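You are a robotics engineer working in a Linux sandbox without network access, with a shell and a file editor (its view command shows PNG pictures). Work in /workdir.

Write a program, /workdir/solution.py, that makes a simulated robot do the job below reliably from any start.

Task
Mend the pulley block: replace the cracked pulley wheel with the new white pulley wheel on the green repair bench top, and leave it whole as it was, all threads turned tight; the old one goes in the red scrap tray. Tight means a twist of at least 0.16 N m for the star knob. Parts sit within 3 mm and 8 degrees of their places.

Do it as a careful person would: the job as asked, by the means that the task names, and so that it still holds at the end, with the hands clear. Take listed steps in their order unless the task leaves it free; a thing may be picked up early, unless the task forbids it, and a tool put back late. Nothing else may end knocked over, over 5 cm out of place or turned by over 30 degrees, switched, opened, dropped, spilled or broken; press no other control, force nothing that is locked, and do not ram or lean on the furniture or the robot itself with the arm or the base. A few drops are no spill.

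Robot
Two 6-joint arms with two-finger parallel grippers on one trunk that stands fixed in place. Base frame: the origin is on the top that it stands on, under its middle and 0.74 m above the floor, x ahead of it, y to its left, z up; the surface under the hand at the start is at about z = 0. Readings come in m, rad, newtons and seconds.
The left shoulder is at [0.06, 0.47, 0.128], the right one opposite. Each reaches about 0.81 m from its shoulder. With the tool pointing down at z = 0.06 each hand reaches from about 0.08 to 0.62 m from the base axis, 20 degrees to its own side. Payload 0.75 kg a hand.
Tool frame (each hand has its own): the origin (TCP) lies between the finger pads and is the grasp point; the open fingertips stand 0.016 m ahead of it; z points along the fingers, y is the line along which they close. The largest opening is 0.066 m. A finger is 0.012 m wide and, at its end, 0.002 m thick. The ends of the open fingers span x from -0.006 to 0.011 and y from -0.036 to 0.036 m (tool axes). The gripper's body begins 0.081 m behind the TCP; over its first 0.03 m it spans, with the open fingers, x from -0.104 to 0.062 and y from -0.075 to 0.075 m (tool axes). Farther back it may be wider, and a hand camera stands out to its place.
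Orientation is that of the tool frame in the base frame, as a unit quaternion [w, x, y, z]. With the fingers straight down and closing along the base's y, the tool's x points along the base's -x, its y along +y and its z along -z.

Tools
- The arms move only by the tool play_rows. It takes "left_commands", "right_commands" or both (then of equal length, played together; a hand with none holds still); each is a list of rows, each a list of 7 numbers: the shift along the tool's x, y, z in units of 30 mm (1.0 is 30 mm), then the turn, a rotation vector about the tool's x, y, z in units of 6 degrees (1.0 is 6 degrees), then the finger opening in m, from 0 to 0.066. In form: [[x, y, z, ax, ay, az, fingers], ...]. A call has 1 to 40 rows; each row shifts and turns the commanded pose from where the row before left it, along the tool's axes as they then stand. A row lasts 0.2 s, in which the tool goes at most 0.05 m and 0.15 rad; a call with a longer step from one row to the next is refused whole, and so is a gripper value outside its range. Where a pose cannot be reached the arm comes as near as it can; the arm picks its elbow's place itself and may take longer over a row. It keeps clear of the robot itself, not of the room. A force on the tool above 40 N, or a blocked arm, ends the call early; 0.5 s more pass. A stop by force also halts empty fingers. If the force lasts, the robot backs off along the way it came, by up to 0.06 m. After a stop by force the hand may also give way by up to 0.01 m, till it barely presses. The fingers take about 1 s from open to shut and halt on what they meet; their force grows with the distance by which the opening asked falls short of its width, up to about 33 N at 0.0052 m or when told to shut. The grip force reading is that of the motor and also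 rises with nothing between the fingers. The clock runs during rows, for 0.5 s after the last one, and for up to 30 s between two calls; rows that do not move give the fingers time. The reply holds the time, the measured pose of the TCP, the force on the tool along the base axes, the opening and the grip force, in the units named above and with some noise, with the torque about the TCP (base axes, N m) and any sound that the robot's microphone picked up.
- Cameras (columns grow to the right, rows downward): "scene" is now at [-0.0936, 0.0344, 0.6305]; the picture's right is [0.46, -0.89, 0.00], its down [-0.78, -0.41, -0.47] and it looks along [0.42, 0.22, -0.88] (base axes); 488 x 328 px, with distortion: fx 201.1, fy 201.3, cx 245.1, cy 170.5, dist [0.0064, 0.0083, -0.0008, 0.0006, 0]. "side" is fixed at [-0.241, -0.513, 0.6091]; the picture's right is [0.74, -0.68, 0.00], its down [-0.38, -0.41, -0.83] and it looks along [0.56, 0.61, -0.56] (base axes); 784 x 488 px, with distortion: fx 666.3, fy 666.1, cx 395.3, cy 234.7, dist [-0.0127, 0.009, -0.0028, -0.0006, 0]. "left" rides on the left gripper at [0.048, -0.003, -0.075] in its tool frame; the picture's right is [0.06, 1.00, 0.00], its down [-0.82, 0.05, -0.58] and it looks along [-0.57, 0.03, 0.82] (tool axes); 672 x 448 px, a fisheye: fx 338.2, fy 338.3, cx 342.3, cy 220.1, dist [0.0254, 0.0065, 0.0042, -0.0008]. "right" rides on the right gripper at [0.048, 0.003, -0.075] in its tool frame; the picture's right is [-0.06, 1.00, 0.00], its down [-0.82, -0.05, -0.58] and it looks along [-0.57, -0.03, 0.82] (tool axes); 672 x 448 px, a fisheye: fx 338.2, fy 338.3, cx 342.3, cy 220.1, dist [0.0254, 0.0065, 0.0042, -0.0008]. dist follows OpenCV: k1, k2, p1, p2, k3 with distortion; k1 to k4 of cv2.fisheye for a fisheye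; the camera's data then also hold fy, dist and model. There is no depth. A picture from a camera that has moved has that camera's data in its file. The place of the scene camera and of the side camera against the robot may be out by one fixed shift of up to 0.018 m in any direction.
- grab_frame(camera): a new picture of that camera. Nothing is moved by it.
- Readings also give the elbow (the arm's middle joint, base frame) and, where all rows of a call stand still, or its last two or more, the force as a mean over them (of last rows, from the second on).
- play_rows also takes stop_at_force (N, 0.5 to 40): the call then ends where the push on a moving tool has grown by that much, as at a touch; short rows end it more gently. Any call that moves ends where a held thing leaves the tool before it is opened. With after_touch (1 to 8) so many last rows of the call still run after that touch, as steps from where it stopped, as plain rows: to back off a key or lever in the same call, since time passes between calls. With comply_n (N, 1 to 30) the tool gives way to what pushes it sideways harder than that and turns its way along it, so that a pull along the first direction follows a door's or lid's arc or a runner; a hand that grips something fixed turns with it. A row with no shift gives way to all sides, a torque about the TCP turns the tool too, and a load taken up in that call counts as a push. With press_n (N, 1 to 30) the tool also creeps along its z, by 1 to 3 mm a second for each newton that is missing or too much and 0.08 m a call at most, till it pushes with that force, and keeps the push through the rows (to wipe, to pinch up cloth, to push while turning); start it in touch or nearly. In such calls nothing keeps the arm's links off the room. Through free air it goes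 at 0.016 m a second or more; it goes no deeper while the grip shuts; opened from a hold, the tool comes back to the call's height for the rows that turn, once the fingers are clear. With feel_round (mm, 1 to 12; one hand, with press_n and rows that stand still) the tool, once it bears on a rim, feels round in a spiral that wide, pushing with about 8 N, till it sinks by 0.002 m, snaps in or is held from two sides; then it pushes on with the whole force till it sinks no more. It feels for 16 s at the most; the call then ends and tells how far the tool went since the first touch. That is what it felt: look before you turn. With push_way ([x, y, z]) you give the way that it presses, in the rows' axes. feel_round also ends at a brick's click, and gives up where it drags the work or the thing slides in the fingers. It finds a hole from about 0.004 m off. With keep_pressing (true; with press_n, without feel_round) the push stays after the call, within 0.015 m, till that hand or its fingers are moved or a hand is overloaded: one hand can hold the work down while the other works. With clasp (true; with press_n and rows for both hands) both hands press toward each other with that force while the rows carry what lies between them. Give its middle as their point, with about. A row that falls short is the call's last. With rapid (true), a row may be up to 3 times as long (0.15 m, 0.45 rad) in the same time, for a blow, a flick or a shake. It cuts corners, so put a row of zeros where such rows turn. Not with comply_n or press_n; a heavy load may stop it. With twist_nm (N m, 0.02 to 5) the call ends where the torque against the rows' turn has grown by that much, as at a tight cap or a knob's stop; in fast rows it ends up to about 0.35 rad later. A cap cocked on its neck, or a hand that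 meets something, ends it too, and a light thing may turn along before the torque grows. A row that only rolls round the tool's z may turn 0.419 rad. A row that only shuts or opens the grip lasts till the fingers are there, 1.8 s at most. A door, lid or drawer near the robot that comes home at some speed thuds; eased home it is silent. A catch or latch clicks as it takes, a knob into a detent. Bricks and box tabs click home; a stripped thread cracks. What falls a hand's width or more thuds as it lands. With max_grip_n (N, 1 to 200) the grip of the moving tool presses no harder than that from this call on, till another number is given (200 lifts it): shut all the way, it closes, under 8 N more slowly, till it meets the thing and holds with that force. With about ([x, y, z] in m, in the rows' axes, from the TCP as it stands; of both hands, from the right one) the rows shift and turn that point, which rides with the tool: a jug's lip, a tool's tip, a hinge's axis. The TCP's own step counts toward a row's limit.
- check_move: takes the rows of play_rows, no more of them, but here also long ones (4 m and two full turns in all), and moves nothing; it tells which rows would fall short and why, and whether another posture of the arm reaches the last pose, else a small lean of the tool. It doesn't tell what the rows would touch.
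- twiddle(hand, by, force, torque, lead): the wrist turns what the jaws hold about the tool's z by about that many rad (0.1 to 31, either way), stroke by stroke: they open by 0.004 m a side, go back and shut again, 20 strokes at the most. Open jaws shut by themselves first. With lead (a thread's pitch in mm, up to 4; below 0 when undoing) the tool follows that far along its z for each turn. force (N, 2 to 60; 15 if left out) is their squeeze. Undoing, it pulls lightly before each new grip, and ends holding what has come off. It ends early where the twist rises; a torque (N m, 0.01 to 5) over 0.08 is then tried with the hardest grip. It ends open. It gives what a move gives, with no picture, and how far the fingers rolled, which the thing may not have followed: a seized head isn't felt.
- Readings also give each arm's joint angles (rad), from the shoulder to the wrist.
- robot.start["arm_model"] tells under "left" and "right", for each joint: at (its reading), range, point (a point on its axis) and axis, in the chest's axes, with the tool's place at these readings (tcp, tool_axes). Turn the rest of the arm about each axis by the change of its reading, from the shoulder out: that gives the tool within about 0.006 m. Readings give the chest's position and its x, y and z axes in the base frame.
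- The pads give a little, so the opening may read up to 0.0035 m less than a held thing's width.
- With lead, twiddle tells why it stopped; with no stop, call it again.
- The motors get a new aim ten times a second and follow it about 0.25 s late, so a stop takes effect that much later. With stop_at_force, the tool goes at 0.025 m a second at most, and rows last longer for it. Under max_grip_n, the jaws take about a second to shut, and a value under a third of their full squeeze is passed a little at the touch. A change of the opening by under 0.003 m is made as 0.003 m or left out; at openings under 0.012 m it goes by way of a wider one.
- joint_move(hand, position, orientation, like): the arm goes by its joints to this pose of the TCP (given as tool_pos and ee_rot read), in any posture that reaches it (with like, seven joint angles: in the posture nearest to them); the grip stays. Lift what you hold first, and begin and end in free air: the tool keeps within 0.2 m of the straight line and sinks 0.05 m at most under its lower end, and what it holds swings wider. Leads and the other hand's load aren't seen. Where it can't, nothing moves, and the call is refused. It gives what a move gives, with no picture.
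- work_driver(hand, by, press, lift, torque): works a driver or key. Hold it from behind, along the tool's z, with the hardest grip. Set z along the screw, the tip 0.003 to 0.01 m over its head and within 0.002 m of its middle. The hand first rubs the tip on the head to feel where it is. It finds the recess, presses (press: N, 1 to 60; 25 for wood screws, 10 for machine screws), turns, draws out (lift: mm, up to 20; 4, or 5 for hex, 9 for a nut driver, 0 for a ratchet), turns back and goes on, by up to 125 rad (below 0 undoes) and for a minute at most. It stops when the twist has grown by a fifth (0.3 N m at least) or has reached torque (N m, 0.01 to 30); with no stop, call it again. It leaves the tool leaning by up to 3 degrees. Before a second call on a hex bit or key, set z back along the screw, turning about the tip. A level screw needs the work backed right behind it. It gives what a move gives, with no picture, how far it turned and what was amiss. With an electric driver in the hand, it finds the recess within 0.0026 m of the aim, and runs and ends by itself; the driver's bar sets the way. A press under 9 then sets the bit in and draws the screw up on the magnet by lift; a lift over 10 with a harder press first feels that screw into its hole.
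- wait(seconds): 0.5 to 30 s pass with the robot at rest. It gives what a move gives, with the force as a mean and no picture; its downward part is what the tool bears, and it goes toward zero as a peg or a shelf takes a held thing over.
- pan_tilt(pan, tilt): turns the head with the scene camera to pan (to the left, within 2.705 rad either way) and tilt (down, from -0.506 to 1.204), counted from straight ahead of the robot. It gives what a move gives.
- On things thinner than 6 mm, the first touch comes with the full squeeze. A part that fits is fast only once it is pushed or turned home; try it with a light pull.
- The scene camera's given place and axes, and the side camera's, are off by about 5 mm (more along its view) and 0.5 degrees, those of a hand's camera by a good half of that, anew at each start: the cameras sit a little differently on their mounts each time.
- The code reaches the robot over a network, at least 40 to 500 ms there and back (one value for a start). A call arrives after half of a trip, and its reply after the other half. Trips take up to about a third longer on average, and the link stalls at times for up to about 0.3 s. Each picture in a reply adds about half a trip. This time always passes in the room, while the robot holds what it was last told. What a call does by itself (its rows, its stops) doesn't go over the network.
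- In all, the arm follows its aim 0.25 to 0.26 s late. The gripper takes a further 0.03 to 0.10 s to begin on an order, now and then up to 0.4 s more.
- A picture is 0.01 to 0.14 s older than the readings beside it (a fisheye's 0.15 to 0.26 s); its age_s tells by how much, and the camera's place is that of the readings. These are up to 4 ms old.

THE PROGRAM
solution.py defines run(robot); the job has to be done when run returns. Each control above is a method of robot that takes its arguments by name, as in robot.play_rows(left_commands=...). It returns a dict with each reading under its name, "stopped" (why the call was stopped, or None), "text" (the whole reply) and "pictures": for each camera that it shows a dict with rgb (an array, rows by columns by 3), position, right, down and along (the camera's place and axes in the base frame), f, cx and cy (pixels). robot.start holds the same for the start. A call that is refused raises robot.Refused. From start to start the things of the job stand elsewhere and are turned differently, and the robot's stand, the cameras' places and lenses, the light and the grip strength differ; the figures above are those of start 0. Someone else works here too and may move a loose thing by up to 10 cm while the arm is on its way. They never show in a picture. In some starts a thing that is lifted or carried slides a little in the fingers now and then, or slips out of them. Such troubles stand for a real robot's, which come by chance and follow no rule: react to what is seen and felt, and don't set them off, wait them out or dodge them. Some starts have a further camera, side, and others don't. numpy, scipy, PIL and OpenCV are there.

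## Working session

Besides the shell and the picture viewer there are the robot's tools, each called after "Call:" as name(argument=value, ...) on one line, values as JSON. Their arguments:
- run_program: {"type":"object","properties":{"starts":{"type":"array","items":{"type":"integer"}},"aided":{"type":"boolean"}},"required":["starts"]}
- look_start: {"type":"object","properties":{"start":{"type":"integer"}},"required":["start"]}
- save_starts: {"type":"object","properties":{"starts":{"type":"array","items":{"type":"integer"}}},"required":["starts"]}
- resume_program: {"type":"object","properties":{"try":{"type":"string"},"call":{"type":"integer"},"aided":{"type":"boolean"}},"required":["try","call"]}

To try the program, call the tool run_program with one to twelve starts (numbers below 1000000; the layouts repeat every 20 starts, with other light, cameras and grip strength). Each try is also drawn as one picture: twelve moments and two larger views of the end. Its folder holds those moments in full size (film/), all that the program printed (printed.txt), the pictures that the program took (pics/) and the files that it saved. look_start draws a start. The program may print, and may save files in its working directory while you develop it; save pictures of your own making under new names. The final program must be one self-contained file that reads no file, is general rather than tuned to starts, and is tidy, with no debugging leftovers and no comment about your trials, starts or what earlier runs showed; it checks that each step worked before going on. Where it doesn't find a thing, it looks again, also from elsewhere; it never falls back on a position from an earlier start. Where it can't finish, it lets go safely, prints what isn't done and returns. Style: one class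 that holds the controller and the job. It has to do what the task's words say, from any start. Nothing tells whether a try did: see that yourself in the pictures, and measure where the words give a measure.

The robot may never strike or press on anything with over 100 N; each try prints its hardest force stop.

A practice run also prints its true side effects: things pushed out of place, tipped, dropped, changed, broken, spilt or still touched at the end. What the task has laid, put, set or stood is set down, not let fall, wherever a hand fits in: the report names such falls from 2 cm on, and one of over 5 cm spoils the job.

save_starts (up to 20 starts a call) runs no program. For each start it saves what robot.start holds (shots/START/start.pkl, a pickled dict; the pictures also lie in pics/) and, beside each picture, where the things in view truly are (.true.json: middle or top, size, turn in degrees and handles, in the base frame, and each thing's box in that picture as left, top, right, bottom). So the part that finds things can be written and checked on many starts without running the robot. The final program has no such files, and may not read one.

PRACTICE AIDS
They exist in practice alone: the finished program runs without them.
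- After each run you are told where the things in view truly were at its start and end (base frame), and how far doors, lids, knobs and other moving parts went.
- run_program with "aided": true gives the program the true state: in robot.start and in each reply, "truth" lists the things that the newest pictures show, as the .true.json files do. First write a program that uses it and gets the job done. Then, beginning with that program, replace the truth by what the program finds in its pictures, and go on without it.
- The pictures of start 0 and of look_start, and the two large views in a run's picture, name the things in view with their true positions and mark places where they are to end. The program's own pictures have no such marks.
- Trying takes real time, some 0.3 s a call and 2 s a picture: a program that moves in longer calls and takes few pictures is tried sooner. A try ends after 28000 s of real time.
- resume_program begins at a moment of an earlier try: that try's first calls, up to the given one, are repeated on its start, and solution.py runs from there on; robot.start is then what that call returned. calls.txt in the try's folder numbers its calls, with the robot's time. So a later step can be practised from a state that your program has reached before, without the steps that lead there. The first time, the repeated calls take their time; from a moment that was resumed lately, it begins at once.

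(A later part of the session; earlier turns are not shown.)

```bash
cd /workdir && sed -n 1330,1790p job.py
```

```text
        self.move(arm, raised(G, 0.045), step=0.008)

    def tip_out(self, arm):
        """Puts a stray part down on open bench, as nearly upright as the hand can lean."""
        part, points = arm.held, self.obstacles()
        spans = norm((self.spots - apply(self.base(arm), arm.pivots[0]))[:, :2], axis=1)
        spots = self.spots[(spans > 0.25) & (spans < 0.47)]
        room = KDTree(points[:, :2]).query(spots[:, :2])[0]
        spot = spots[(room.clip(0, 0.13) - 0.1 * norm(spots, axis=1)).argmax()]
        options = []
        for yaw in np.arange(12) * np.pi / 6:
            G = downward(spot, yaw)
            axis = (G @ part.in_hand)[:3, 2]
            hinge = np.cross(axis, (0, 0, 1)) + 1e-9
            G = pose(turn=hinge / norm(hinge) * min(np.arccos(axis[2].clip(-1, 1)), LEAN)) @ G
            body = placed(G @ part.in_hand, BODIES[part.kind])
            G = pose(spot - apply(body[0].T, middle(part.kind)) * [1, 1, 0]) @ G
            G = raised(G, -min(lowest(body), lowest(placed(G, FINGERTIPS)) - 0.002))
            q = self.posture(arm, G)
            if q is not None and self.posture(arm, raised(G, 0.05)) is not None:
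                room = min(hand_clearance(G, OPEN, points),
                           part_clearance(stood_up(G @ part.in_hand, part.kind), part.kind, points))
                options.append((min(room, 0.03) - 0.003 * abs(q[5]), G))
        if not options:
            raise RuntimeError('there is no room on the bench')
        G = max(options, key=lambda option: option[0])[1]
        self.call_on(arm)
        self.travel(arm, raised(G, 0.05))
        self.move(arm, raised(G, 0.008), step=0.012)
        self.move(arm, G, step=0.004, learn=False)
        part.T, arm.held = pose(spot), None
        self.grip(arm, min(arm.width + 0.02, OPEN))
        self.move(arm, raised(G, 0.05), step=0.012)

    def fell_home(self, part):
        """Whether a part that slipped over its axle is now on that axle."""
        view = self.visit(self.main, part)
        part.thread = 0.0
        return self.is_seated(view, part)

    # ---- handling ----

    def reaches(self, arm, part):
        if part.seated:
            return self.stretch(arm, downward(part.T[:3, 3] * [1, 1, 0] + [0, 0, 0.13], 0)) < 0.585
        return bool(self.grasps(arm, 'cracked' if part.kind == 'tray' else part.kind, part.T))

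    def resting(self, part):
        """A part's pose on its axle; a knob stands as high as its thread is undone."""
        undone = THREAD - np.clip(part.thread, 0, THREAD) if part.kind == 'knob' else 0
        return raised(self.parts['plate'].T @ part.seat, undone * LEAD)

    def lose(self, arm):
        part = arm.held
        part.T, part.lost, arm.held = self.where(part), True, None
        self.plate_seen_by = None
        return part

    def lower_round(self, arm, part, G):
        """Brings the open fingers down round a part from just above it."""
        self.settle(arm, raised(G, FACES[part.kind].z1 + TIP + 0.01 - GRIPS[part.kind].tool[2, 3]), 0.0015, 0.004)
        self.move(arm, raised(G, 0.001), step=0.012, stop_at_force=22)
        self.settle(arm, G, 0.0012, 0.0011)
        if self.tool(arm)[2, 3] > G[2, 3] + 0.003:
            raise RuntimeError(f'the fingers did not get down round the {part.label}')

    def take(self, arm, part, G):
        self.lower_round(arm, part, G)
        self.close_on(arm, part)

    def close_on(self, arm, part):
        if abs(self.grip(arm, 0, max_grip_n=20) - GRIPS[part.kind].width) > 0.003:
            raise RuntimeError(f'the fingers did not close on the {part.label}')
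        x, _, z = apply(inv(self.tool(arm)), part.T[:3, 3])
        part.in_hand, part.seated = pose((x, 0, z)) @ np.diag([-1.0, 1, -1, 1]), False
        arm.held, arm.hold = part, GRIPS[part.kind].width

    def let_go(self, arm, floor):
        """Opens the fingers and draws them up clear of the part, which stands at this height."""
        part = arm.held
        T = self.where(part)
        part.T, arm.held = pose((*T[:2, 3], floor), (0, 0, heading(T))), None
        self.play(arm, [self.poised(arm, self.tool(arm))], still=0)
        self.grip(arm, GRIPS[part.kind].opening)
        self.rise(arm, max(floor + FACES[part.kind].z1, AXLE_TOP if part.seated else 0.032))

    def rise(self, arm, top):
        """Lifts the fingertips, and what they hold, straight up to above this height."""
        foot = self.where(arm.held)[2, 3] + 0.006 - slack(arm.held) if arm.held else self.tool(arm)[2, 3] - TIP
        if foot < top + 0.011:
            self.move(arm, raised(self.tool(arm), top + 0.012 - foot), step=0.006 if arm.held else 0.012)

    def hand_for(self, arm, T):
        """The tool's pose that brings the held part to T."""
        return T @ inv(arm.held.in_hand)

    def set_down(self, arm, T):
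        """Lowers the held part until it stands at T."""
        goal = self.hand_for(arm, T)
        error = self.move(arm, raised(goal, 0.005), step=0.008, learn=False)[2]
        for depth in (0.0015, 0.003, 0.005):
            if error < -0.004:
                break
            error = self.move(arm, raised(goal, -depth), step=0.004, learn=False)[2]
            if error < -0.001:
                break
        if self.where(arm.held)[2, 3] > T[2, 3] + 0.003:
            self.see_held(arm)
        if self.where(arm.held)[2, 3] > T[2, 3] + 0.004:
            raise RuntimeError(f'the {arm.held.label} did not come all the way down')

    def park(self, arm, *takers):
        """Puts the held part on the bench, within reach of these other arms too."""
        part = arm.held
        self.call_on(arm)
        for _ in range(5):
            T = self.free_spot(part, [arm, *takers])
            self.travel(arm, raised(T, 0.04) @ GRIPS[part.kind].tool)
            if self.is_bare(self.see_held(arm), part, T):
                break
        else:
            raise RuntimeError(f'no bare place was found for the {part.label}')
        self.set_down(arm, T)
        self.let_go(arm, 0)
        part.spot = None
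        if not self.locate(arm, part):
            self.search(part)

    def fetch(self, arm, part):
        """Picks a part up from the bench."""
        for _ in range(5):
            options, before = self.grasps(arm, part.kind, part.T), part.T
            if not options:
                raise RuntimeError(f'the {part.label} is out of reach of the {arm.name} arm')
            self.call_on(arm)
            arm.opening = GRIPS[part.kind].opening
            self.travel(arm, raised(options[0], 0.04))
            if not (self.locate(arm, part) and self.has_room(part, self.grasps(arm, part.kind, part.T))):
                self.search(part)
                continue
            G = pose(part.T[:3, 3] - before[:3, 3]) @ options[0]
            G = self.lined_up(part, G) if part.kind in YAW_SEARCH else G
            if norm(part.T[:3, 3] - before[:3, 3]) < 0.012 and self.has_room(part, [G]):
                return self.take(arm, part, G)
        raise RuntimeError(f'the {part.label} does not stay in one place')

    @staticmethod
    def lined_up(part, G):
        """The grasp on a part whose heading is nearest to that of G."""
        grip = GRIPS[part.kind]
        steps = np.round((heading(G) - heading(part.T)) / grip.symmetry)
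        return part.T @ pose(turn=(0, 0, steps * grip.symmetry)) @ grip.tool

    def above_seat(self, arm, part, top):
        """Takes the open hand over a part's seat, the fingertips above this height; gives the grasp there."""
        self.call_on(arm)
        arm.opening = GRIPS[part.kind].opening
        G = self.over_seat(arm, part) @ GRIPS[part.kind].tool
        self.travel(arm, raised(G, top + TIP + 0.012 - G[2, 3]))
        return G

    def visit(self, arm, part):
        """Looks at the axle of a part from above."""
        self.above_seat(arm, part, AXLE_TOP + 0.025 * part.lost)
        return self.see_plate(arm)

    def take_off(self, arm, part):
        """Takes a part off its axle."""
        if part.kind == 'knob':
            self.unscrew(arm, part)
        else:
            self.visit(arm, part)
            part.T = self.resting(part)
            self.take(arm, part, self.over_seat(arm, part) @ GRIPS[part.kind].tool)
        self.plate_seen_by = None
        self.rise(arm, AXLE_TOP)

    def get(self, arm, part):
        """Gets a part into this hand, by way of the other hand and the bench if it is out of reach."""
        other = self.helper if arm is self.main else self.main
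        if not self.reaches(arm, part):
            (self.take_off if part.seated else self.fetch)(other, part)
            self.park(other, arm)
        (self.take_off if part.seated else self.fetch)(arm, part)

    def thread_on(self, arm, T, nudge):
        """Brings the held part over the axle's end, in line with its seat T, and lowers it by a few millimetres."""
        over = pose((*nudge, AXLE_TOP - T[2, 3])) @ T
        self.rise(arm, AXLE_TOP - 0.004)
        self.settle(arm, self.hand_for(arm, raised(over, 0.004 + slack(arm.held))), 0.0025, 0.005)
        self.see_held(arm)
        self.settle(arm, self.hand_for(arm, raised(over, 0.004)), 0.0006, 0.002)
        for depth in (0.002, 0.005, 0.0065):
            error = self.move(arm, self.hand_for(arm, raised(over, -depth)), step=0.003, learn=False)[2]
            if depth + error > 0.004 or error < -0.003:
                break

    def fit(self, arm):
        """Puts the held part on its axle."""
        part, T = arm.held, self.over_seat(arm, arm.held)
        self.travel(arm, self.hand_for(arm, raised(T, AXLE_TOP + 0.007 + slack(part) - T[2, 3])))
        self.plate_seen_by = None
        for nudge in NUDGES:
            self.thread_on(arm, T, nudge)
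            self.see_held(arm)
            if self.where(part)[2, 3] < AXLE_TOP - 0.0028:
                break
        else:
            raise RuntimeError(f'the {part.label} did not go on its axle')
        self.set_down(arm, pose((*nudge / 2, 0)) @ T)
        part.seated = True
        self.let_go(arm, T[2, 3])
        if not self.is_seated(self.see_plate(arm), part):
            raise RuntimeError(f'the {part.label} is not seen in its place')

    # ---- knobs ----

    @staticmethod
    def rolled(arm):
        """How far the wrist is rolled, clockwise from above."""
        return arm.roll_sign * arm.q[5]

    def roll(self, arm, angle, start=None, **options):
        """Rolls the tool clockwise from above; before that, the fingers move and the command goes to this start."""
        count = int(np.ceil(abs(angle) / 0.41))
        rows = [arm.command] if abs(arm.width - arm.opening) > 0.01 and not arm.held else []
        rows += [] if start is None else [start]
        start = rows[-1] if rows else arm.command
        rows += [start @ pose(turn=(0, 0, angle * (k + 1) / count)) for k in range(count)]
        return self.play(arm, rows, **options)

    def reach_knob(self, arm, part):
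        """Lowers the open fingers round a knob on its axle."""
        part.T = pose(self.resting(part)[:3, 3], (0, 0, heading(part.T)))
        G = self.above_seat(arm, part, part.T[2, 3] + FACES['knob'].z1)
        if not self.locate(arm, part):
            part.seated, part.lost = False, True
            raise RuntimeError('a knob is not seen on its axle')
        self.lower_round(arm, part, self.lined_up(part, G))

    def wind_back(self, arm, part, way):
        """Lets go of a knob and rolls back by whole lobes, to where a stroke in this direction begins."""
        arm.opening = GRIPS['knob'].opening
        part.T = raised(part.T, self.resting(part)[2, 3] - part.T[2, 3])
        here, G = self.tool(arm), downward((part.T @ GRIPS['knob'].tool)[:3, 3], heading(self.tool(arm)))
        start = self.poised(arm, raised(G, np.clip(1.5 * (G[2, 3] - here[2, 3]), -0.004, 0.004)))
        self.roll(arm, -way * LOBE * np.floor((way * self.rolled(arm) + STROKE / 2 + 0.17) / LOBE), start, still=0)

    def stroke(self, arm, part, angle, **options):
        """Grips a knob and turns it; tells whether it turned all the way."""
        arm.opening, before = 0 if arm.held else 0.028, self.rolled(arm)
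        free = self.roll(arm, angle, still=1, max_grip_n=20 if arm.held else 15, **options)
        if arm.width < GRIPS['knob'].width - 0.003:
            raise RuntimeError('the fingers missed a knob')
        part.thread += self.rolled(arm) - before
        return free

    def is_fast(self, arm):
        """Whether the held knob resists a light pull."""
        level = self.tool(arm)
        friction = 150 * np.ptp(self.leads(arm, level)[:, 1])
        for pull in (0.005, 0.008, 0.011):
            risen = pull - self.move(arm, raised(level, pull), step=0.003, learn=False)[2]
            if -self.force(arm) > friction + 3:
                break
            if risen > 0.003:
                return False
        self.move(arm, level, learn=False, still=1)
        return True

    def unscrew(self, arm, part):
        """Undoes a knob and ends holding it; the fingers never open within a little of the thread's end."""
        self.reach_knob(arm, part)
        for _ in range(14):
            if part.thread > 0.7:
                self.wind_back(arm, part, -1)
                angle = STROKE / 2 + self.rolled(arm)
                near_end = -1.5 < part.thread - angle < 0.9 and part.thread > 2
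                self.stroke(arm, part, 1.5 - part.thread if near_end else -angle)
                continue
            part.T = raised(part.T, self.resting(part)[2, 3] - part.T[2, 3])
            self.close_on(arm, part)
            if not self.is_fast(arm):
                return
            part.thread, part.seated, arm.held = 0.5, True, None
            self.wind_back(arm, part, -1)
            self.stroke(arm, part, -np.pi, twist_nm=0.25)
        raise RuntimeError('a knob does not come off')

    def start_thread(self, arm):
        """Sets the held knob on its axle and turns it until its thread has caught."""
        part, T = arm.held, self.over_seat(arm, arm.held)
        self.travel(arm, self.hand_for(arm, raised(T, AXLE_TOP + 0.007 + slack(part) - T[2, 3])))
        self.plate_seen_by = None
        for nudge in NUDGES:
            self.rise(arm, AXLE_TOP - 0.004)
            self.roll(arm, -STROKE / 2 - self.rolled(arm), still=1)
            self.thread_on(arm, pose(T[:3, 3], (0, 0, heading(self.where(part)))), nudge)
            if norm(part.in_hand[:2, 3]) > 0.003 or norm(part.in_hand[:2, 2]) > 0.07 or slack(part) < 0.011:
                raise RuntimeError('a knob sits askew in the fingers')
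            part.thread = 0.0
            if self.stroke(arm, part, STROKE / 2 - self.rolled(arm), twist_nm=0.15) and self.is_fast(arm):
                part.T = pose((*self.where(part)[:2, 3] / 2 + T[:2, 3] / 2, self.resting(part)[2, 3]))
                part.seated, arm.held = True, None
                return
            self.roll(arm, -STROKE / 2 - self.rolled(arm), still=1, twist_nm=0.25)
        raise RuntimeError('the thread of a knob does not catch')

    def tighten(self, arm, part):
        """Runs a knob down, the fingers being round it, and turns it tight in small steps."""
        idle = []
        for _ in range(12):
            self.wind_back(arm, part, 1)
            angle = min(STROKE / 2 - self.rolled(arm), max(THREAD - 1.4 - part.thread, 0.05))
            if self.stroke(arm, part, angle, twist_nm=0.15) and angle > 3:
                idle.append(self.torque(arm))
                continue
            rest = min(np.median(idle), 0.15) if idle else 0.06
            while self.rolled(arm) < STROKE / 2 + 0.25 and part.thread < THREAD + 4 * np.pi:
                self.stroke(arm, part, np.interp(self.torque(arm) - rest, [0.03, 0.06, 0.16], [0.2, 0.07, 0.045]))
                if self.torque(arm) > max(TIGHT, rest + 0.23):
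                    return self.leave_knob(arm, part)
        raise RuntimeError('a knob does not get tight')

    def torque(self, arm):
        """The twist against a clockwise turn of the tool."""
        return self.reply[arm.name + '_ft_torque'][2]

    def leave_knob(self, arm, part):
        """Lets go of a tight knob and sees that it sits on its washer."""
        part.thread = THREAD
        part.T = pose((*part.T[:2, 3], part.seat[2, 3]), (0, 0, heading(self.tool(arm))))
        self.roll(arm, -0.03, still=1)
        self.grip(arm, GRIPS['knob'].opening)
        self.rise(arm, part.T[2, 3] + FACES['knob'].z1)
        if not self.locate(arm, part) or norm(part.T[:3, 3] - part.seat[:3, 3]) > 0.003:
            raise RuntimeError('a knob is not seen in its place')

    # ---- the job ----

    def prepare(self):
        """Finds everything, gets to know both arms and shares out the bench."""
        self.survey()
        ends = [downward((0, end * AXLE_Y, 0.13), 0) for end in (-1, 1)]
        self.main, self.helper = sorted(self.arms.values(), key=lambda arm: max(self.stretch(arm, T) for T in ends))
        self.learn_arm(self.helper)
        self.learn_arm(self.main)
        self.end = max(self.brownness, key=self.brownness.get)
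        if self.brownness[self.end] < 20 + 2 * self.brownness[-self.end]:
            raise RuntimeError('it is not clear which wheel is the cracked one')
        old, new, tray = self.parts['wheel', self.end], self.parts['new wheel'], self.parts['tray']
        old.kind, old.label, new.seat = 'cracked', 'cracked wheel', old.seat
        if not any(self.reaches(arm, old) and self.reaches(arm, tray) for arm in self.arms.values()):
            old.spot = self.free_spot(old, [self.main, self.helper])
        if not self.reaches(self.main, new):
            new.spot = self.free_spot(new, [self.helper, self.main])
        for name in ('cover', ('knob', -1), ('knob', 1), ('washer', -1), ('washer', 1), ('spacer', self.end)):
            self.parts[name].spot = self.free_spot(self.parts[name], [self.main])

    def lay_aside(self, part):
        if part.spot is not None:
            self.get(self.main, part)
            self.park(self.main)

    def scrap(self, part):
        tray = self.parts['tray']
        arm = max((self.main, self.helper), key=lambda arm: 2 * self.reaches(arm, tray) + self.reaches(arm, part))
        self.get(arm, part)
        for _ in range(4):
            before, options = tray.T, self.grasps(arm, 'cracked', pose(tray.T[:3, 3] * [1, 1, 0] + [0, 0, TRAY_FLOOR]))
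            if not options:
                raise RuntimeError('the tray is out of reach')
            self.call_on(arm)
            self.travel(arm, self.drawn_in(arm, raised(options[0], 0.05) @ pose((0.04, 0, 0)), 0.585))
            if not self.locate(arm, tray, 0.13):
                self.search(tray)
            elif norm(tray.T[:3, 3] - before[:3, 3]) < 0.035:
                break
        else:
            raise RuntimeError('the tray does not stay in one place')
        T = pose((*tray.T[:2, 3], TRAY_FLOOR), (0, 0, heading(options[0])))
        self.settle(arm, self.hand_for(arm, raised(T, 0.042)), 0.003, 0.004)
        self.see_held(arm)
        self.set_down(arm, T)
        self.let_go(arm, TRAY_FLOOR)
        if not self.locate(arm, part) or abs(apply(inv(tray.T), part.T[:3, 3])[:2]).max() > 0.035:
            raise RuntimeError('the cracked wheel is not seen in the tray')

    def put_back(self, part):
        arm = self.main
        if part.seated and part.kind == 'knob' and part.thread > np.pi:
            self.reach_knob(arm, part)
            return self.tighten(arm, part)
        if part.seated and part.kind != 'knob':
            return
        if self.plate_seen_by is not arm and not part.seated:
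            self.visit(arm, part)
        self.get(arm, part)
        if part.kind != 'knob':
            return self.fit(arm)
        self.start_thread(arm)
        self.tighten(arm, part)

    def free_hands(self):
        """Draws both hands clear of what they were at, and puts down what they hold."""
        for arm in self.arms.values():
            if not arm.held:
                self.grip(arm, min(OPEN, max(arm.width + 0.015, 0.036)))
            over_block = (abs(self.tool(arm)[:2, 3]) < [0.07, 0.13]).all()
            self.rise(arm, 0.108 if over_block and not arm.held else AXLE_TOP if over_block else 0.035)
            if arm.held:
                (self.tip_out if arm.held.lost else self.park)(arm)

    def persist(self, step, *part):
        """Does a step; where it goes wrong, gets back to known ground and tries again."""
        for attempt in range(5):
            try:
                if attempt:
                    self.free_hands()
                for missing in [p for p in self.parts.values() if p.lost]:
                    self.search(missing)
                return step(*part)
            except (RuntimeError, self.robot.Refused) as trouble:
                print(f'Trying again, because {trouble}.')
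        raise RuntimeError('that went wrong five times')

    def steps(self):
        far, parts = -self.main.side, self.parts
        outer = [parts[kind, end] for kind in ('knob', 'washer') for end in (far, -far)]
        inner = [parts['cover'], parts['spacer', self.end]]
        return ([('take off', self.lay_aside, part) for part in outer + inner]
                + [('scrap', self.scrap, parts['wheel', self.end])]
                + [('fit', self.put_back, part) for part in [parts['new wheel'], *inner[::-1], *outer[2:], *outer[:2]]])

    def mend(self):
        undone = ['the whole job']
        try:
            self.persist(self.prepare)
            steps = self.steps()
            undone = [f'{verb} the {part.label}' for verb, _, part in steps]
            for _, step, part in steps:
                self.persist(step, part)
                undone.pop(0)
            self.call_on(None)
        except (RuntimeError, self.robot.Refused) as trouble:
            print(f"Stopped, because {trouble}. Not done: {', '.join(undone) or 'moving the arms away'}.")
            self.let_be()

    def let_be(self):
        """Leaves nothing in the hands, and the hands clear."""
        try:
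            self.free_hands()
            self.call_on(None)
        except (RuntimeError, self.robot.Refused) as trouble:
            print(f'The hands are not clear, because {trouble}.')


def run(robot):
    PulleyMender(robot).mend()
```

```bash
cd /workdir/dev && cat drop.py; echo ------; cat exp3.py; echo ------; cat cases.py; echo -----; cat t_ly.py; echo -----; cat t_v.py
```

```text
"""practice only: opens the fingers in mid-carry to exercise the recovery"""
from exp3 import *
class Dropper(Spy):
    plan=None;origin=None
    def play_rows(s,**a):
        key=next(k for k in a if 'commands' in k);rows=a[key];arm=s.j.arms[key[:-9]]
        if s.plan is not None and s.origin is not None and arm.held and s.armed():
            T=arm.command
            for k,r in enumerate(rows):
                T=T@pose(np.array(r[:3])*0.03,np.radians(np.array(r[3:6])*6))
                if norm(T[:3,3]-s.origin)>s.plan:
                    s.j.p('DROP',arm.held.label,round(s.plan*1e3));s.plan=None;w=min(0.066,arm.width+0.009)
                    a[key]=[list(r) for r in rows[:k]]+[[*r[:6],w] for r in (list(rows[k:k+2])+[[0]*7]*3)[:3]]
                    r=dict(Spy.__getattr__(s,'play_rows')(**a));r['stopped']='stopped: the held thing left the tool (test)';r[key[:-9]+'_width']=0.0
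                    return r
        return Spy.__getattr__(s,'play_rows')(**a)
    def armed(s):
        names=[sys._getframe(k).f_code.co_name for k in range(2,9)]
        return ('rise' in names or 'travel' in names) and 'rest' not in names
class D(X):
    def close_on(j,a,p):
        super().close_on(a,p);j.robot.origin=a.command[:3,3].copy()
def dsetup(robot,cls=D):
    robot=Dropper(robot);j=cls(robot);j.t0=time.time();robot.j=j;return j
def dresume(robot,path):
    j=resume(robot,path,D);j.robot=Dropper(robot,j.robot.n);j.robot.j=j;return j
def drops(j,which,seed,low=0.035,high=0.07,last=99):
    rng=np.random.default_rng(seed)
    for i,(_,step,part) in list(enumerate(j.steps()))[j.done:last]:
        j.robot.origin=None;j.robot.plan=rng.uniform(low,high) if i in which else None
        j.persist(step,part)
    j.call_on(None)
------
from dbg import *
import time,job
NAMES=dict(knob='star knob',washer='thick washer',cover='cover plate',wheel='white pulley',cracked='cracked',tray='scrap tray',spacer='spacer')
_bp=job.best_pose;_fr=job.fit_rims
SH=[]
def fr(*a):
    r=_fr(*a);SH.append(round(float(r[1]),2));return r
job.fit_rims=fr
def sh():
    r=SH[:];SH.clear();return r
_lp=job.lying_pose;_lk=job.likely_places;J=[]
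def lp(views,kind,place):
    t=time.process_time();T,o=_lp(views,kind,place);j=J[0]
    j.p('LYING',kind,'views',len(views),'overlap %.2f'%o,'middle',apply(T,middle(kind))*1e3,'tilt %.0f'%np.degrees(np.arccos(T[2,2])),'az %.0f'%np.degrees(np.arctan2(T[1,2],T[0,2])),'low %.1f'%(stood_up(T,kind)[2,3]*1e3),'cpu %.1f'%(time.process_time()-t),'TRUTH',j.truths(kind));return T,o
def lk(views,kind,c,half,bare):
    r=_lk(views,kind,c,half,bare)
    if half>0.1: J[0].p('places',len(views),np.round(np.array(r)*1e3).tolist())
    return r
job.lying_pose=lp;job.likely_places=lk
class X(PulleyMender):
    def truths(j,kind):
        return [(np.round(apply(j.base(j.main),np.array(t['centre']))*1e3).astype(int).tolist(),t['tilt']) for t in j.robot.truth or [] if NAMES[kind] in t['name'] and 'centre' in t]
    def stands(j,p,v): sh();r=super().stands(p,v);j.p('stands',r,sh());return r
    def has_room(j,p,g):
        r=super().has_room(p,g)
        if not r: j.p('NO ROOM',p.label,p.T[:3,3]*1e3)
        return r
    def pick_stray(j,a,p):
        try: super().pick_stray(a,p)
        finally: j.show(a,'picked stray, lean %.0f'%np.degrees(np.arccos(-j.tool(a)[2,2])))
    def tip_out(j,a):
        super().tip_out(a);j.show(a,'tipped out, lean %.0f'%np.degrees(np.arccos(-j.tool(a)[2,2])))
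    def p(j,*a): print(' ',j.robot.n,*a,file=j.robot.log2,flush=True)
    def snap(j,a):
        J[:]=[j]
        raw=j.robot.grab_frame(camera=a.name)['pictures'][a.name];tag=':'.join(f for f in (sys._getframe(k).f_code.co_name for k in (2,3,4,5)))
        pickle.dump(dict(pic=raw,state={k:v for k,v in state(j).items() if k not in('spots','clutter')},tag=tag,arm=a.name,truth=j.robot.truth),open(f'look{j.robot.n:03d}.pkl','wb'))
        return balanced(raw)
    def persist(j,step,*part):
        super().persist(step,*part);j.done=getattr(j,'done',-1)+1
        pickle.dump(state(j),open(f'state{j.robot.n:03d}.pkl','wb'));j.p('CHECKPOINT',j.done,step.__name__,[p.label for p in part],'clock',j.reply['clock'],'wall',round(time.time()-j.t0))
    def play(j,a,commands,*k,**o):
        q0=a.q;lead=j.leads(a,j.tool(a));c0=j.inverse(a,a.command,a.q)
        try: return super().play(a,commands,*k,**o)
        finally:
            path=[];q=q0
            for C in commands:
                q=j.inverse(a,C,q if q is not None else a.q);path.append(q)
            tag=':'.join(sys._getframe(i).f_code.co_name for i in (1,2,3))
            pickle.dump(dict(n=j.robot.n,arm=a.name,q0=q0,c0=c0,path=path,q=a.q,lead=lead,tag=tag,held=a.held and a.held.kind,F=j.reply[a.name+'_force'],M=j.reply[a.name+'_ft_torque'],tool=j.tool(a),still=k[0] if k else o.get('still',2),w=a.width,t=j.reply['clock']),j.robot.jl);j.robot.jl.flush()
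    def show(j,a,tag=''): j.p(tag,'tcp',j.tool(a)[:3,3]*1e3,'w',a.width,'F',j.reply[a.name+'_force'],'q6',round(a.q[5],2))
    def see_block(j,a,pic):
        b=j.tool(a);ok=super().see_block(a,pic);j.p('block',a.name,ok,gap(j.tool(a),b)*1e3);return ok
    def see_plate(j,a):
        v=super().see_plate(a);j.p('plate',twist(j.parts['plate'].T)[[0,1,5]]*1e3,sh());return v
    def see_held(j,a):
        b=a.held.in_hand;v=super().see_held(a);j.p('held',a.held.label,a.held.in_hand[:3,3]*1e3,'change',twist(inv(b)@a.held.in_hand)*1e3,'foot',j.where(a.held)[:3,3]*1e3,sh());return v
    def locate(j,a,p,*k):
        b=p.T;ok=super().locate(a,p,*k);j.p('locate',p.label,ok,p.T[:3,3]*1e3,'change',gap(p.T,b)[[0,1,2,5]]*1e3,sh());return ok
    def is_bare(j,*a):
        r=super().is_bare(*a)
        if not r: j.p('NOT BARE')
        return r
    def search(j,p):
        J[:]=[j];j.p('SEARCH',p.label)
        try: super().search(p)
        except RuntimeError as e: j.p('SEARCH FAILED',e,j.truths(p.kind));raise
        j.p('FOUND',p.label,'seated' if p.seated else '',p.T[:3,3]*1e3,j.truths(p.kind))
    def overview(j,*a):
        v=super().overview(*a);pickle.dump(dict(view=v,truth=j.robot.truth),open(f'scene{j.robot.n:03d}.pkl','wb')) if j.robot.n>20 else 0;return v
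    def lose(j,a): j.p('LOST',a.held.label,j.where(a.held)[:3,3]*1e3,j.reply['stopped']);return super().lose(a)
    def free_hands(j): j.p('FREE HANDS');super().free_hands()
    def set_down(j,a,T):
        super().set_down(a,T);j.show(a,'set down %.1f'%((j.where(a.held)[2,3]-T[2,3])*1e3))
    def thread_on(j,a,T,n):
        super().thread_on(a,T,n);j.show(a,'threaded %.1f %s'%((AXLE_TOP-j.where(a.held)[2,3])*1e3,n*1e3))
    def fit(j,a): super().fit(a);j.p('seat share',sh())
    def close_on(j,a,p):
        try: super().close_on(a,p)
        finally: j.show(a,'gripped %s %s'%(p.label,None if p.in_hand is None else p.in_hand[:3,3]*1e3))
    def is_fast(j,a):
        z=j.tool(a)[2,3];m=j.move
        def mv(*k,**o): e=m(*k,**o);j.p('pull error',round(e[2]*1e3,1),'F',j.force(a));return e
        j.move=mv
        try: r=super().is_fast(a)
        finally: del j.move
        j.p('fast',r);return r
    def stroke(j,a,p,angle,**o):
        r=super().stroke(a,p,angle,**o);j.p('stroke %.2f'%angle,r,'turns %.2f'%(p.thread/6.283),'off',(j.tool(a)[:3,3]-(p.T@GRIPS['knob'].tool)[:3,3])*1e3,'w',a.width,'Fz',j.force(a),'Tz',j.torque(a));return r
def setup(robot,cls=X):
    robot=Spy(robot);j=cls(robot);j.t0=time.time();return j
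def resume(robot,path,cls=X):
    n=int(path[-7:-4]);robot=Spy(robot,n);j=cls.__new__(cls);vars(j).update(pickle.load(open('/workdir/runs/'+path,'rb')));j.robot=robot;j.t0=time.time();return j
def go_on(j,last=99):
    for _,step,part in j.steps()[j.done:last]: j.persist(step,part)
    j.call_on(None)
------
"""groups of look_round views from drop runs, with the truth"""
from off import *
import re,os
def groups(run):
    out=[]
    for d in sorted(glob.glob(f'/workdir/runs/{run}*')):
        name=os.path.basename(d);looks=sorted(int(f[-7:-4]) for f in glob.glob(d+'/look*.pkl'))
        for l in open(d+'/log.txt'):
            m=re.match(r'\s*(\d+) LYING (\w+) views (\d)',l)
            if m: out.append((name,m[2],[n for n in looks if n<=int(m[1])][-int(m[3]):]))
    return out
def case(name,kind,ns):
    views=[]
    for n in ns:
        j,a,pic,tag=load(name,n);part=next(p for p in j.parts.values() if p.lost)
        views.append(j.with_clues(j.look(a,part),part))
    tr=[(apply(j.base(j.main),np.array(t['centre'])),t) for t in j.robot.truth if NAMES[kind] in t['name'] and 'centre' in t]
    return j,part,views,tr
def crop(v,place,half=55,z=2,solids=None,clue=False):
    c=np.clip(project(v.pic,apply(inv(v.camera),place)).astype(int),half,np.array([672,448])-half);s=np.s_[c[1]-half:c[1]+half,c[0]-half:c[0]+half]
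    im=(255*(v.pic['rgb'].clip(0,255)[s][...,::-1]/255)**.6).astype(np.uint8) if not clue else np.dstack([((v.clues[s]+1)*127).astype(np.uint8)]*3)
    im=cv2.resize(im,None,fx=z,fy=z,interpolation=cv2.INTER_CUBIC)
    if solids:
        g=np.stack(np.meshgrid((np.arange(2*half*z)+.5)/z-.5+c[0]-half,(np.arange(2*half*z)+.5)/z-.5+c[1]-half),-1)
        m=(cast(solids,v.camera[:3,3],rays(v.pic,g.reshape(-1,2))@v.camera[:3,:3].T)[1]>=0).reshape(g.shape[:2]).astype(np.uint8)
        im[m>cv2.erode(m,np.ones((3,3)))]=(255,0,255)
    return im
if __name__=='__main__':
    G=groups('024');rows=[]
    for g in G:
        if len(g[2])<3: continue
        j,part,views,tr=case(*g);c,t=min(tr,key=lambda x:x[0][2] if abs(x[0][0]+113)>3 else 9)
        print(g,np.round(c*1e3),t['tilt'],t['yaw'],[round(j.fit_part(v,part,pose((*c[:2],0)),0.008)[1],2) for v in views])
        rows.append(np.hstack([crop(v,c) for v in views]+[crop(v,c,clue=True) for v in views]))
    cv2.imwrite('/workdir/view/a.png',np.vstack([rows[i] for i in (0,1,2,3,6,7,8)]))
-----
"""every search of a run: first views -> rank of the true place; close views -> fit"""
from cases import *
from exp3 import _lk,_lp
rows=[]
for d in sorted(glob.glob(f'/workdir/runs/{sys.argv[1]}*')):
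    name=os.path.basename(d);looks=sorted(int(f.split('look')[-1][:-4]) for f in glob.glob(d+'/look*.pkl'));L=open(d+'/log.txt').read().split('\n');fresh=False
    for i,l in enumerate(L):
        if ' LOST ' in l or 'tipped' in l or 'dragged' in l: fresh=True
        m=re.match(r'\s*(\d+) places (\d)',l)
        if not m or not fresh: continue
        fresh=False;ns=[n for n in looks if n<=int(m[1])][-int(m[2]):]
        j=load(name,ns[-1])[0];kind=next(p.kind for p in j.parts.values() if p.lost)
        if len(sys.argv)>2 and kind not in sys.argv[2]: continue
        j,part,views,tr=case(name,kind,ns)
        known=[apply(p.T,np.array([0,0,FACES[p.kind].z1/2])) for p in j.parts.values() if p.kind==kind and not p.lost]
        tr=[x for x in tr if all(norm(x[0]-k)>0.02 for k in known)]
        P=_lk(views,kind,part.T[:3,3],0.25,j.bare)
        if not tr: print(name,ns[-1],kind,'no truth',np.round(np.array(P)*1e3).tolist());continue
        c,t=tr[0];rank=[k for k,p in enumerate(P) if norm((p-c)[:2])<0.02+0.4*FACES[kind].a]
        out=f'{name[-2:]} {ns[-1]} {kind} truth {np.round(c*1e3)} {t["tilt"]} rank {rank} of {len(P)}'
        for k,p in enumerate(P):
            T,o=_lp(views,kind,p);out+=f' | {o:.2f}'
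            if k in rank[:1]:
                part.T=T;sh();st=PulleyMender.stands(j,part,views);out+=f' tilt {np.degrees(np.arccos(T[2,2])):.0f} z {1e3*stood_up(T,kind)[2,3]:.0f} {st} {sh()}'
        print(out,flush=True)
-----
from cases import *
rows=[]
for name,kind,ns,c in eval(sys.argv[1]):
    j,part,views,tr=case(name,kind,ns);c=np.array(c)*1e-3
    rows.append(np.hstack([crop(v,c,int(sys.argv[2]),int(sys.argv[3])) for v in views]+[crop(v,c,int(sys.argv[2]),int(sys.argv[3]),clue=True) for v in views]))
cv2.imwrite('/workdir/view/a.png',np.vstack(rows))
```

```bash
cd /workdir; ls runs | tail -30
```

```text
017_start44
017_start45
017_start48
017_start53
018_start42
019_start42
020_start42
021_start42
022_start42
023_start60
023_start61
023_start62
023_start63
023_start64
023_start65
023_start66
023_start67
023_start68
023_start69
024_start70
024_start71
024_start72
025_start73
025_start74
025_start75
025_start76
025_start77
025_start78
025_start79
025_start80
```

```bash
cd /workdir && for s in 75 76 78; do echo == $s; grep -E 'DROP|LYING|FOUND|FAILED|places|stands|stray|tipped|ROOM|LOST' runs/025_start$s/log.txt | grep -n -A12 'DROP spacer' | cut -c1-260 | head -30; done
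```

```text
== 75
70:  512 DROP spacer 68
71-  513 LOST spacer [-123.29 -140.12   38.65] stopped: the held thing left the tool (test)
72-  522 places 3 [[-10.0, -73.0, 34.0], [-138.0, -106.0, 22.0], [-138.0, -229.0, 22.0]]
73-  528 LYING spacer views 3 overlap 0.22 middle [ -6.29 -83.8   36.  ] tilt 90 az -130 low 26.4 cpu 0.1 TRUTH [([4, 43, 51], 0), ([-149, -161, 14], 0)]
74-  534 LYING spacer views 3 overlap 0.22 middle [-138.05 -146.4    18.  ] tilt 0 az 0 low 14.1 cpu 0.1 TRUTH [([4, 43, 51], 0), ([-149, -161, 14], 0)]
75-  540 LYING spacer views 3 overlap 0.22 middle [-138.05 -187.96   16.  ] tilt 0 az 0 low 12.1 cpu 0.1 TRUTH [([4, 43, 51], 0), ([-149, -161, 14], 0)]
76-  543 places 1 [[0.0, -84.0, 4.0], [-30.0, -74.0, 58.0], [-36.0, 74.0, 76.0]]
77-  549 LYING spacer views 3 overlap 0.24 middle [-11.39 -82.61  27.  ] tilt 0 az 0 low 23.1 cpu 0.1 TRUTH [([4, 43, 51], 0), ([-149, -161, 14], 0)]
78-  555 LYING spacer views 3 overlap 0.26 middle [ -1.97 -85.19  38.  ] tilt 38 az -107 low 28.9 cpu 0.1 TRUTH [([4, 43, 51], 0), ([-149, -161, 14], 0)]
79-  561 LYING spacer views 3 overlap 0.19 middle [-11.95  77.08  28.  ] tilt 0 az 0 low 24.1 cpu 0.1 TRUTH [([4, 43, 51], 0), ([-149, -161, 14], 0)]
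80-  567 places 3 [[0.0, 0.0, 34.0], [-2.0, -82.0, 4.0], [20.0, 49.0, 16.0]]
81-  567 LYING spacer views 3 overlap 0.21 middle [-2.25  3.   34.  ] tilt 0 az 0 low 30.1 cpu 0.1 TRUTH [([4, 43, 51], 0), ([-149, -161, 14], 0)]
82-  573 LYING spacer views 3 overlap 0.22 middle [ -5.25 -86.08  26.  ] tilt 90 az -84 low 16.4 cpu 0.1 TRUTH [([4, 43, 51], 0), ([-149, -161, 14], 0)]
== 76
47:  291 DROP spacer 58
48-  292 LOST spacer [-7.51 20.25 90.43] stopped: the held thing left the tool (test)
49-  301 places 3 [[-4.0, -3.0, 28.0], [-35.0, -227.0, 22.0], [-96.0, 7.0, 22.0]]
50-  301 LYING spacer views 3 overlap 0.31 middle [-6.48 -2.71 28.  ] tilt 0 az 0 low 24.1 cpu 0.1 TRUTH [([-6, 35, 52], 0), ([-54, -12, 6], 0)]
51-  308 LYING spacer views 3 overlap 0.25 middle [   3.5  -212.96    5.  ] tilt 0 az 0 low 1.0 cpu 0.1 TRUTH [([-6, 35, 52], 0), ([-54, -12, 6], 0)]
52-  315 LYING spacer views 3 overlap 0.23 middle [-135.29   39.93   22.  ] tilt 0 az 0 low 18.1 cpu 0.1 TRUTH [([-6, 35, 52], 0), ([-54, -12, 6], 0)]
53-  318 places 1 [[-43.0, -5.0, 4.0], [2.0, 84.0, 4.0], [-26.0, 71.0, 58.0]]
54-  324 LYING spacer views 3 overlap 0.31 middle [-6.28 -3.56 23.  ] tilt 0 az 0 low 19.0 cpu 0.1 TRUTH [([-6, 35, 52], 0), ([-54, -12, 6], 0)]
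55-  330 LYING spacer views 3 overlap 0.18 middle [-10.36  81.16  28.  ] tilt 90 az -124 low 18.4 cpu 0.1 TRUTH [([-6, 35, 52], 0), ([-54, -12, 6], 0)]
56-  336 LYING spacer views 3 overlap 0.20 middle [-6.33 84.44 28.  ] tilt 90 az -58 low 18.4 cpu 0.1 TRUTH [([-6, 35, 52], 0), ([-54, -12, 6], 0)]
57-  342 places 3 [[-2.0, 0.0, 34.0], [-92.0, 0.0, 16.0], [-23.0, -248.0, 4.0]]
58-  342 LYING spacer views 3 overlap 0.28 middle [-1.64  1.5  36.  ] tilt 0 az 0 low 32.1 cpu 0.1 TRUTH [([-6, 35, 52], 0), ([-54, -12, 6], 0)]
59-  348 LYING spacer views 3 overlap 0.24 middle [-130.45   36.08   22.  ] tilt 0 az 0 low 18.0 cpu 0.1 TRUTH [([-6, 35, 52], 0), ([-54, -12, 6], 0)]
== 78
13:  178 DROP spacer 59
14-  179 LOST spacer [ 3.17 24.49 88.59] stopped: the held thing left the tool (test)
15-  188 places 3 [[-2.0, -0.0, 34.0], [-3.0, 80.0, 4.0], [105.0, -15.0, 16.0]]
16-  188 LYING spacer views 3 overlap 0.32 middle [-1.75  0.64 33.  ] tilt 0 az 0 low 29.1 cpu 0.1 TRUTH [([-1, 44, 52], 0), ([-1, -21, 52], 0)]
17-  194 LYING spacer views 3 overlap 0.25 middle [-4.   82.83 30.  ] tilt 90 az -104 low 20.4 cpu 0.1 TRUTH [([-1, 44, 52], 0), ([-1, -21, 52], 0)]
18-  200 LYING spacer views 3 overlap 0.24 middle [111.55 -52.73  16.  ] tilt 0 az 0 low 12.1 cpu 0.1 TRUTH [([-1, 44, 52], 0), ([-1, -21, 52], 0)]
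19-  203 places 1 [[2.0, 84.0, 4.0], [-26.0, 71.0, 58.0], [13.0, -87.0, 4.0]]
20-  209 LYING spacer views 3 overlap 0.23 middle [-9.61 83.69 28.  ] tilt 90 az -101 low 18.4 cpu 0.1 TRUTH [([-1, 44, 52], 0), ([-1, -21, 52], 0)]
21-  215 LYING spacer views 3 overlap 0.24 middle [-7.36 82.94 31.  ] tilt 90 az -101 low 21.4 cpu 0.1 TRUTH [([-1, 44, 52], 0), ([-1, -21, 52], 0)]
22-  221 LYING spacer views 3 overlap 0.28 middle [  9.7  -82.14  21.  ] tilt 0 az 0 low 17.1 cpu 0.1 TRUTH [([-1, 44, 52], 0), ([-1, -21, 52], 0)]
23-  227 places 3 [[-2.0, -2.0, 28.0], [-3.0, 82.0, 4.0], [-52.0, -246.0, 10.0]]
24-  227 LYING spacer views 3 overlap 0.33 middle [-3.14 -0.89 28.  ] tilt 0 az 0 low 24.1 cpu 0.1 TRUTH [([-1, 44, 52], 0), ([-1, -21, 52], 0)]
25-  233 LYING spacer views 3 overlap 0.24 middle [-3.14 82.8  32.  ] tilt 90 az -104 low 22.4 cpu 0.1 TRUTH [([-1, 44, 52], 0), ([-1, -21, 52], 0)]
```

```bash
cd /workdir/dev && time python t_ly.py 025 spacer,washer 2>&1 | tail -30
```

```text
73 137 washer truth [11. 24. 76.] 54 rank [0] of 3 | 0.62 tilt 90 z 62 False [0.4, 0.46, 0.34] | 0.37 | 0.00
73 204 washer truth [-233. -136.    7.] 0 rank [0] of 3 | 0.71 tilt 0 z 0 True [0.78, 0.77, 0.87] | 0.36 | 0.38
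74 169 washer truth [162. 120.   4.] 180 rank [0] of 3 | 0.59 tilt 0 z 0 True [0.69, 0.73, 0.68] | 0.11 | 0.19
025_start74 191 washer no truth [[90.0, 232.0, 4.0], [-0.0, -13.0, 52.0], [167.0, 44.0, 4.0]]
74 354 spacer truth [ -1. -44.  25.] 0 rank [] of 3 | 0.15 | 0.15 | 0.15
74 439 washer truth [-104.  124.    6.] 0 rank [0] of 3 | 0.78 tilt 0 z 0 True [0.88, 0.82, 0.79] | 0.27 | 0.25
75 329 washer truth [-9. 23. 67.] 0 rank [0] of 3 | 0.58 tilt 0 z 64 True [0.74, 0.62, 0.67] | 0.00 | 0.30
75 349 washer truth [-123.  -53.    6.] 0 rank [0] of 3 | 0.70 tilt 0 z 0 True [0.86, 0.84, 0.65] | 0.44 | 0.19
75 522 spacer truth [-149. -161.   14.] 0 rank [1] of 2 | 0.00 | 0.40 tilt 0 z 7 True [0.85, 0.91, 0.97]
76 163 washer truth [ -1. -16.  68.] 0 rank [0] of 3 | 0.65 tilt 0 z 64 True [0.83, 0.79, 0.88] | 0.38 | 0.25
76 183 washer truth [ -1. -16.  68.] 0 rank [0] of 3 | 0.68 tilt 0 z 64 True [0.84, 0.9, 0.55] | 0.22 | 0.21
76 199 washer truth [ 98. 297.   5.] 0 rank [0] of 3 | 0.75 tilt 0 z 1 True [0.6, 0.77, 0.79] | 0.44 | 0.15
76 301 spacer truth [-54. -12.   6.] 0 rank [] of 0
77 134 washer truth [59. 92.  5.] 0 rank [0] of 3 | 0.71 tilt 0 z 2 True [0.79, 0.86, 0.85] | 0.26 | 0.07
78 120 washer truth [-67. 117.   6.] 0 rank [0] of 3 | 0.74 tilt 0 z 1 True [0.89, 0.77, 0.85] | 0.28 | 0.30
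78 188 spacer truth [ -1. -21.  52.] 0 rank [0] of 1 | 0.65 tilt 0 z 44 False [0.5, 0.27, 0.0]
79 272 washer truth [ 4. 41. 67.] 0 rank [2] of 3 | 0.30 | 0.29 | 0.65 tilt 16 z 63 False [0.23, 0.26, 0.11]
79 482 washer truth [-19. 137.   5.] 0 rank [0] of 3 | 0.72 tilt 0 z 1 True [0.85, 0.75, 0.77] | 0.39 | 0.35
79 529 washer truth [-149.   17.    6.] 0 rank [0] of 3 | 0.73 tilt 0 z 2 True [0.68, 0.84, 0.91] | 0.32 | 0.24
80 306 spacer truth [  1. -42.  26.] 0 rank [] of 1 | 0.05
80 377 washer truth [-90.   9.   6.] 0 rank [0] of 3 | 0.71 tilt 0 z 0 True [0.84, 0.86, 0.93] | 0.00 | 0.29
80 416 washer truth [-85. -58.   6.] 0 rank [0] of 3 | 0.73 tilt 0 z 0 True [0.77, 0.87, 0.93] | 0.56 | 0.27
real	0m32.642s
user	0m30.980s
sys	0m1.837s
```

```bash
cd /workdir/dev && python t_v.py "[('025_start76','spacer',[297,299,301],(-54,-12,6)),('025_start75','spacer',[518,520,522],(-149,-161,14)),('025_start78','spacer',[184,186,188],(-1,-21,52))]" 45 3; ls ../runs/025_start75/look5[012]* ../runs/025_start78/look18*
```

```text
../runs/025_start75/look500.pkl
../runs/025_start75/look506.pkl
../runs/025_start75/look508.pkl
../runs/025_start75/look518.pkl
../runs/025_start75/look520.pkl
../runs/025_start75/look522.pkl
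../runs/025_start75/look524.pkl
../runs/025_start75/look526.pkl
../runs/025_start75/look528.pkl
../runs/025_start78/look184.pkl
../runs/025_start78/look186.pkl
../runs/025_start78/look188.pkl
```

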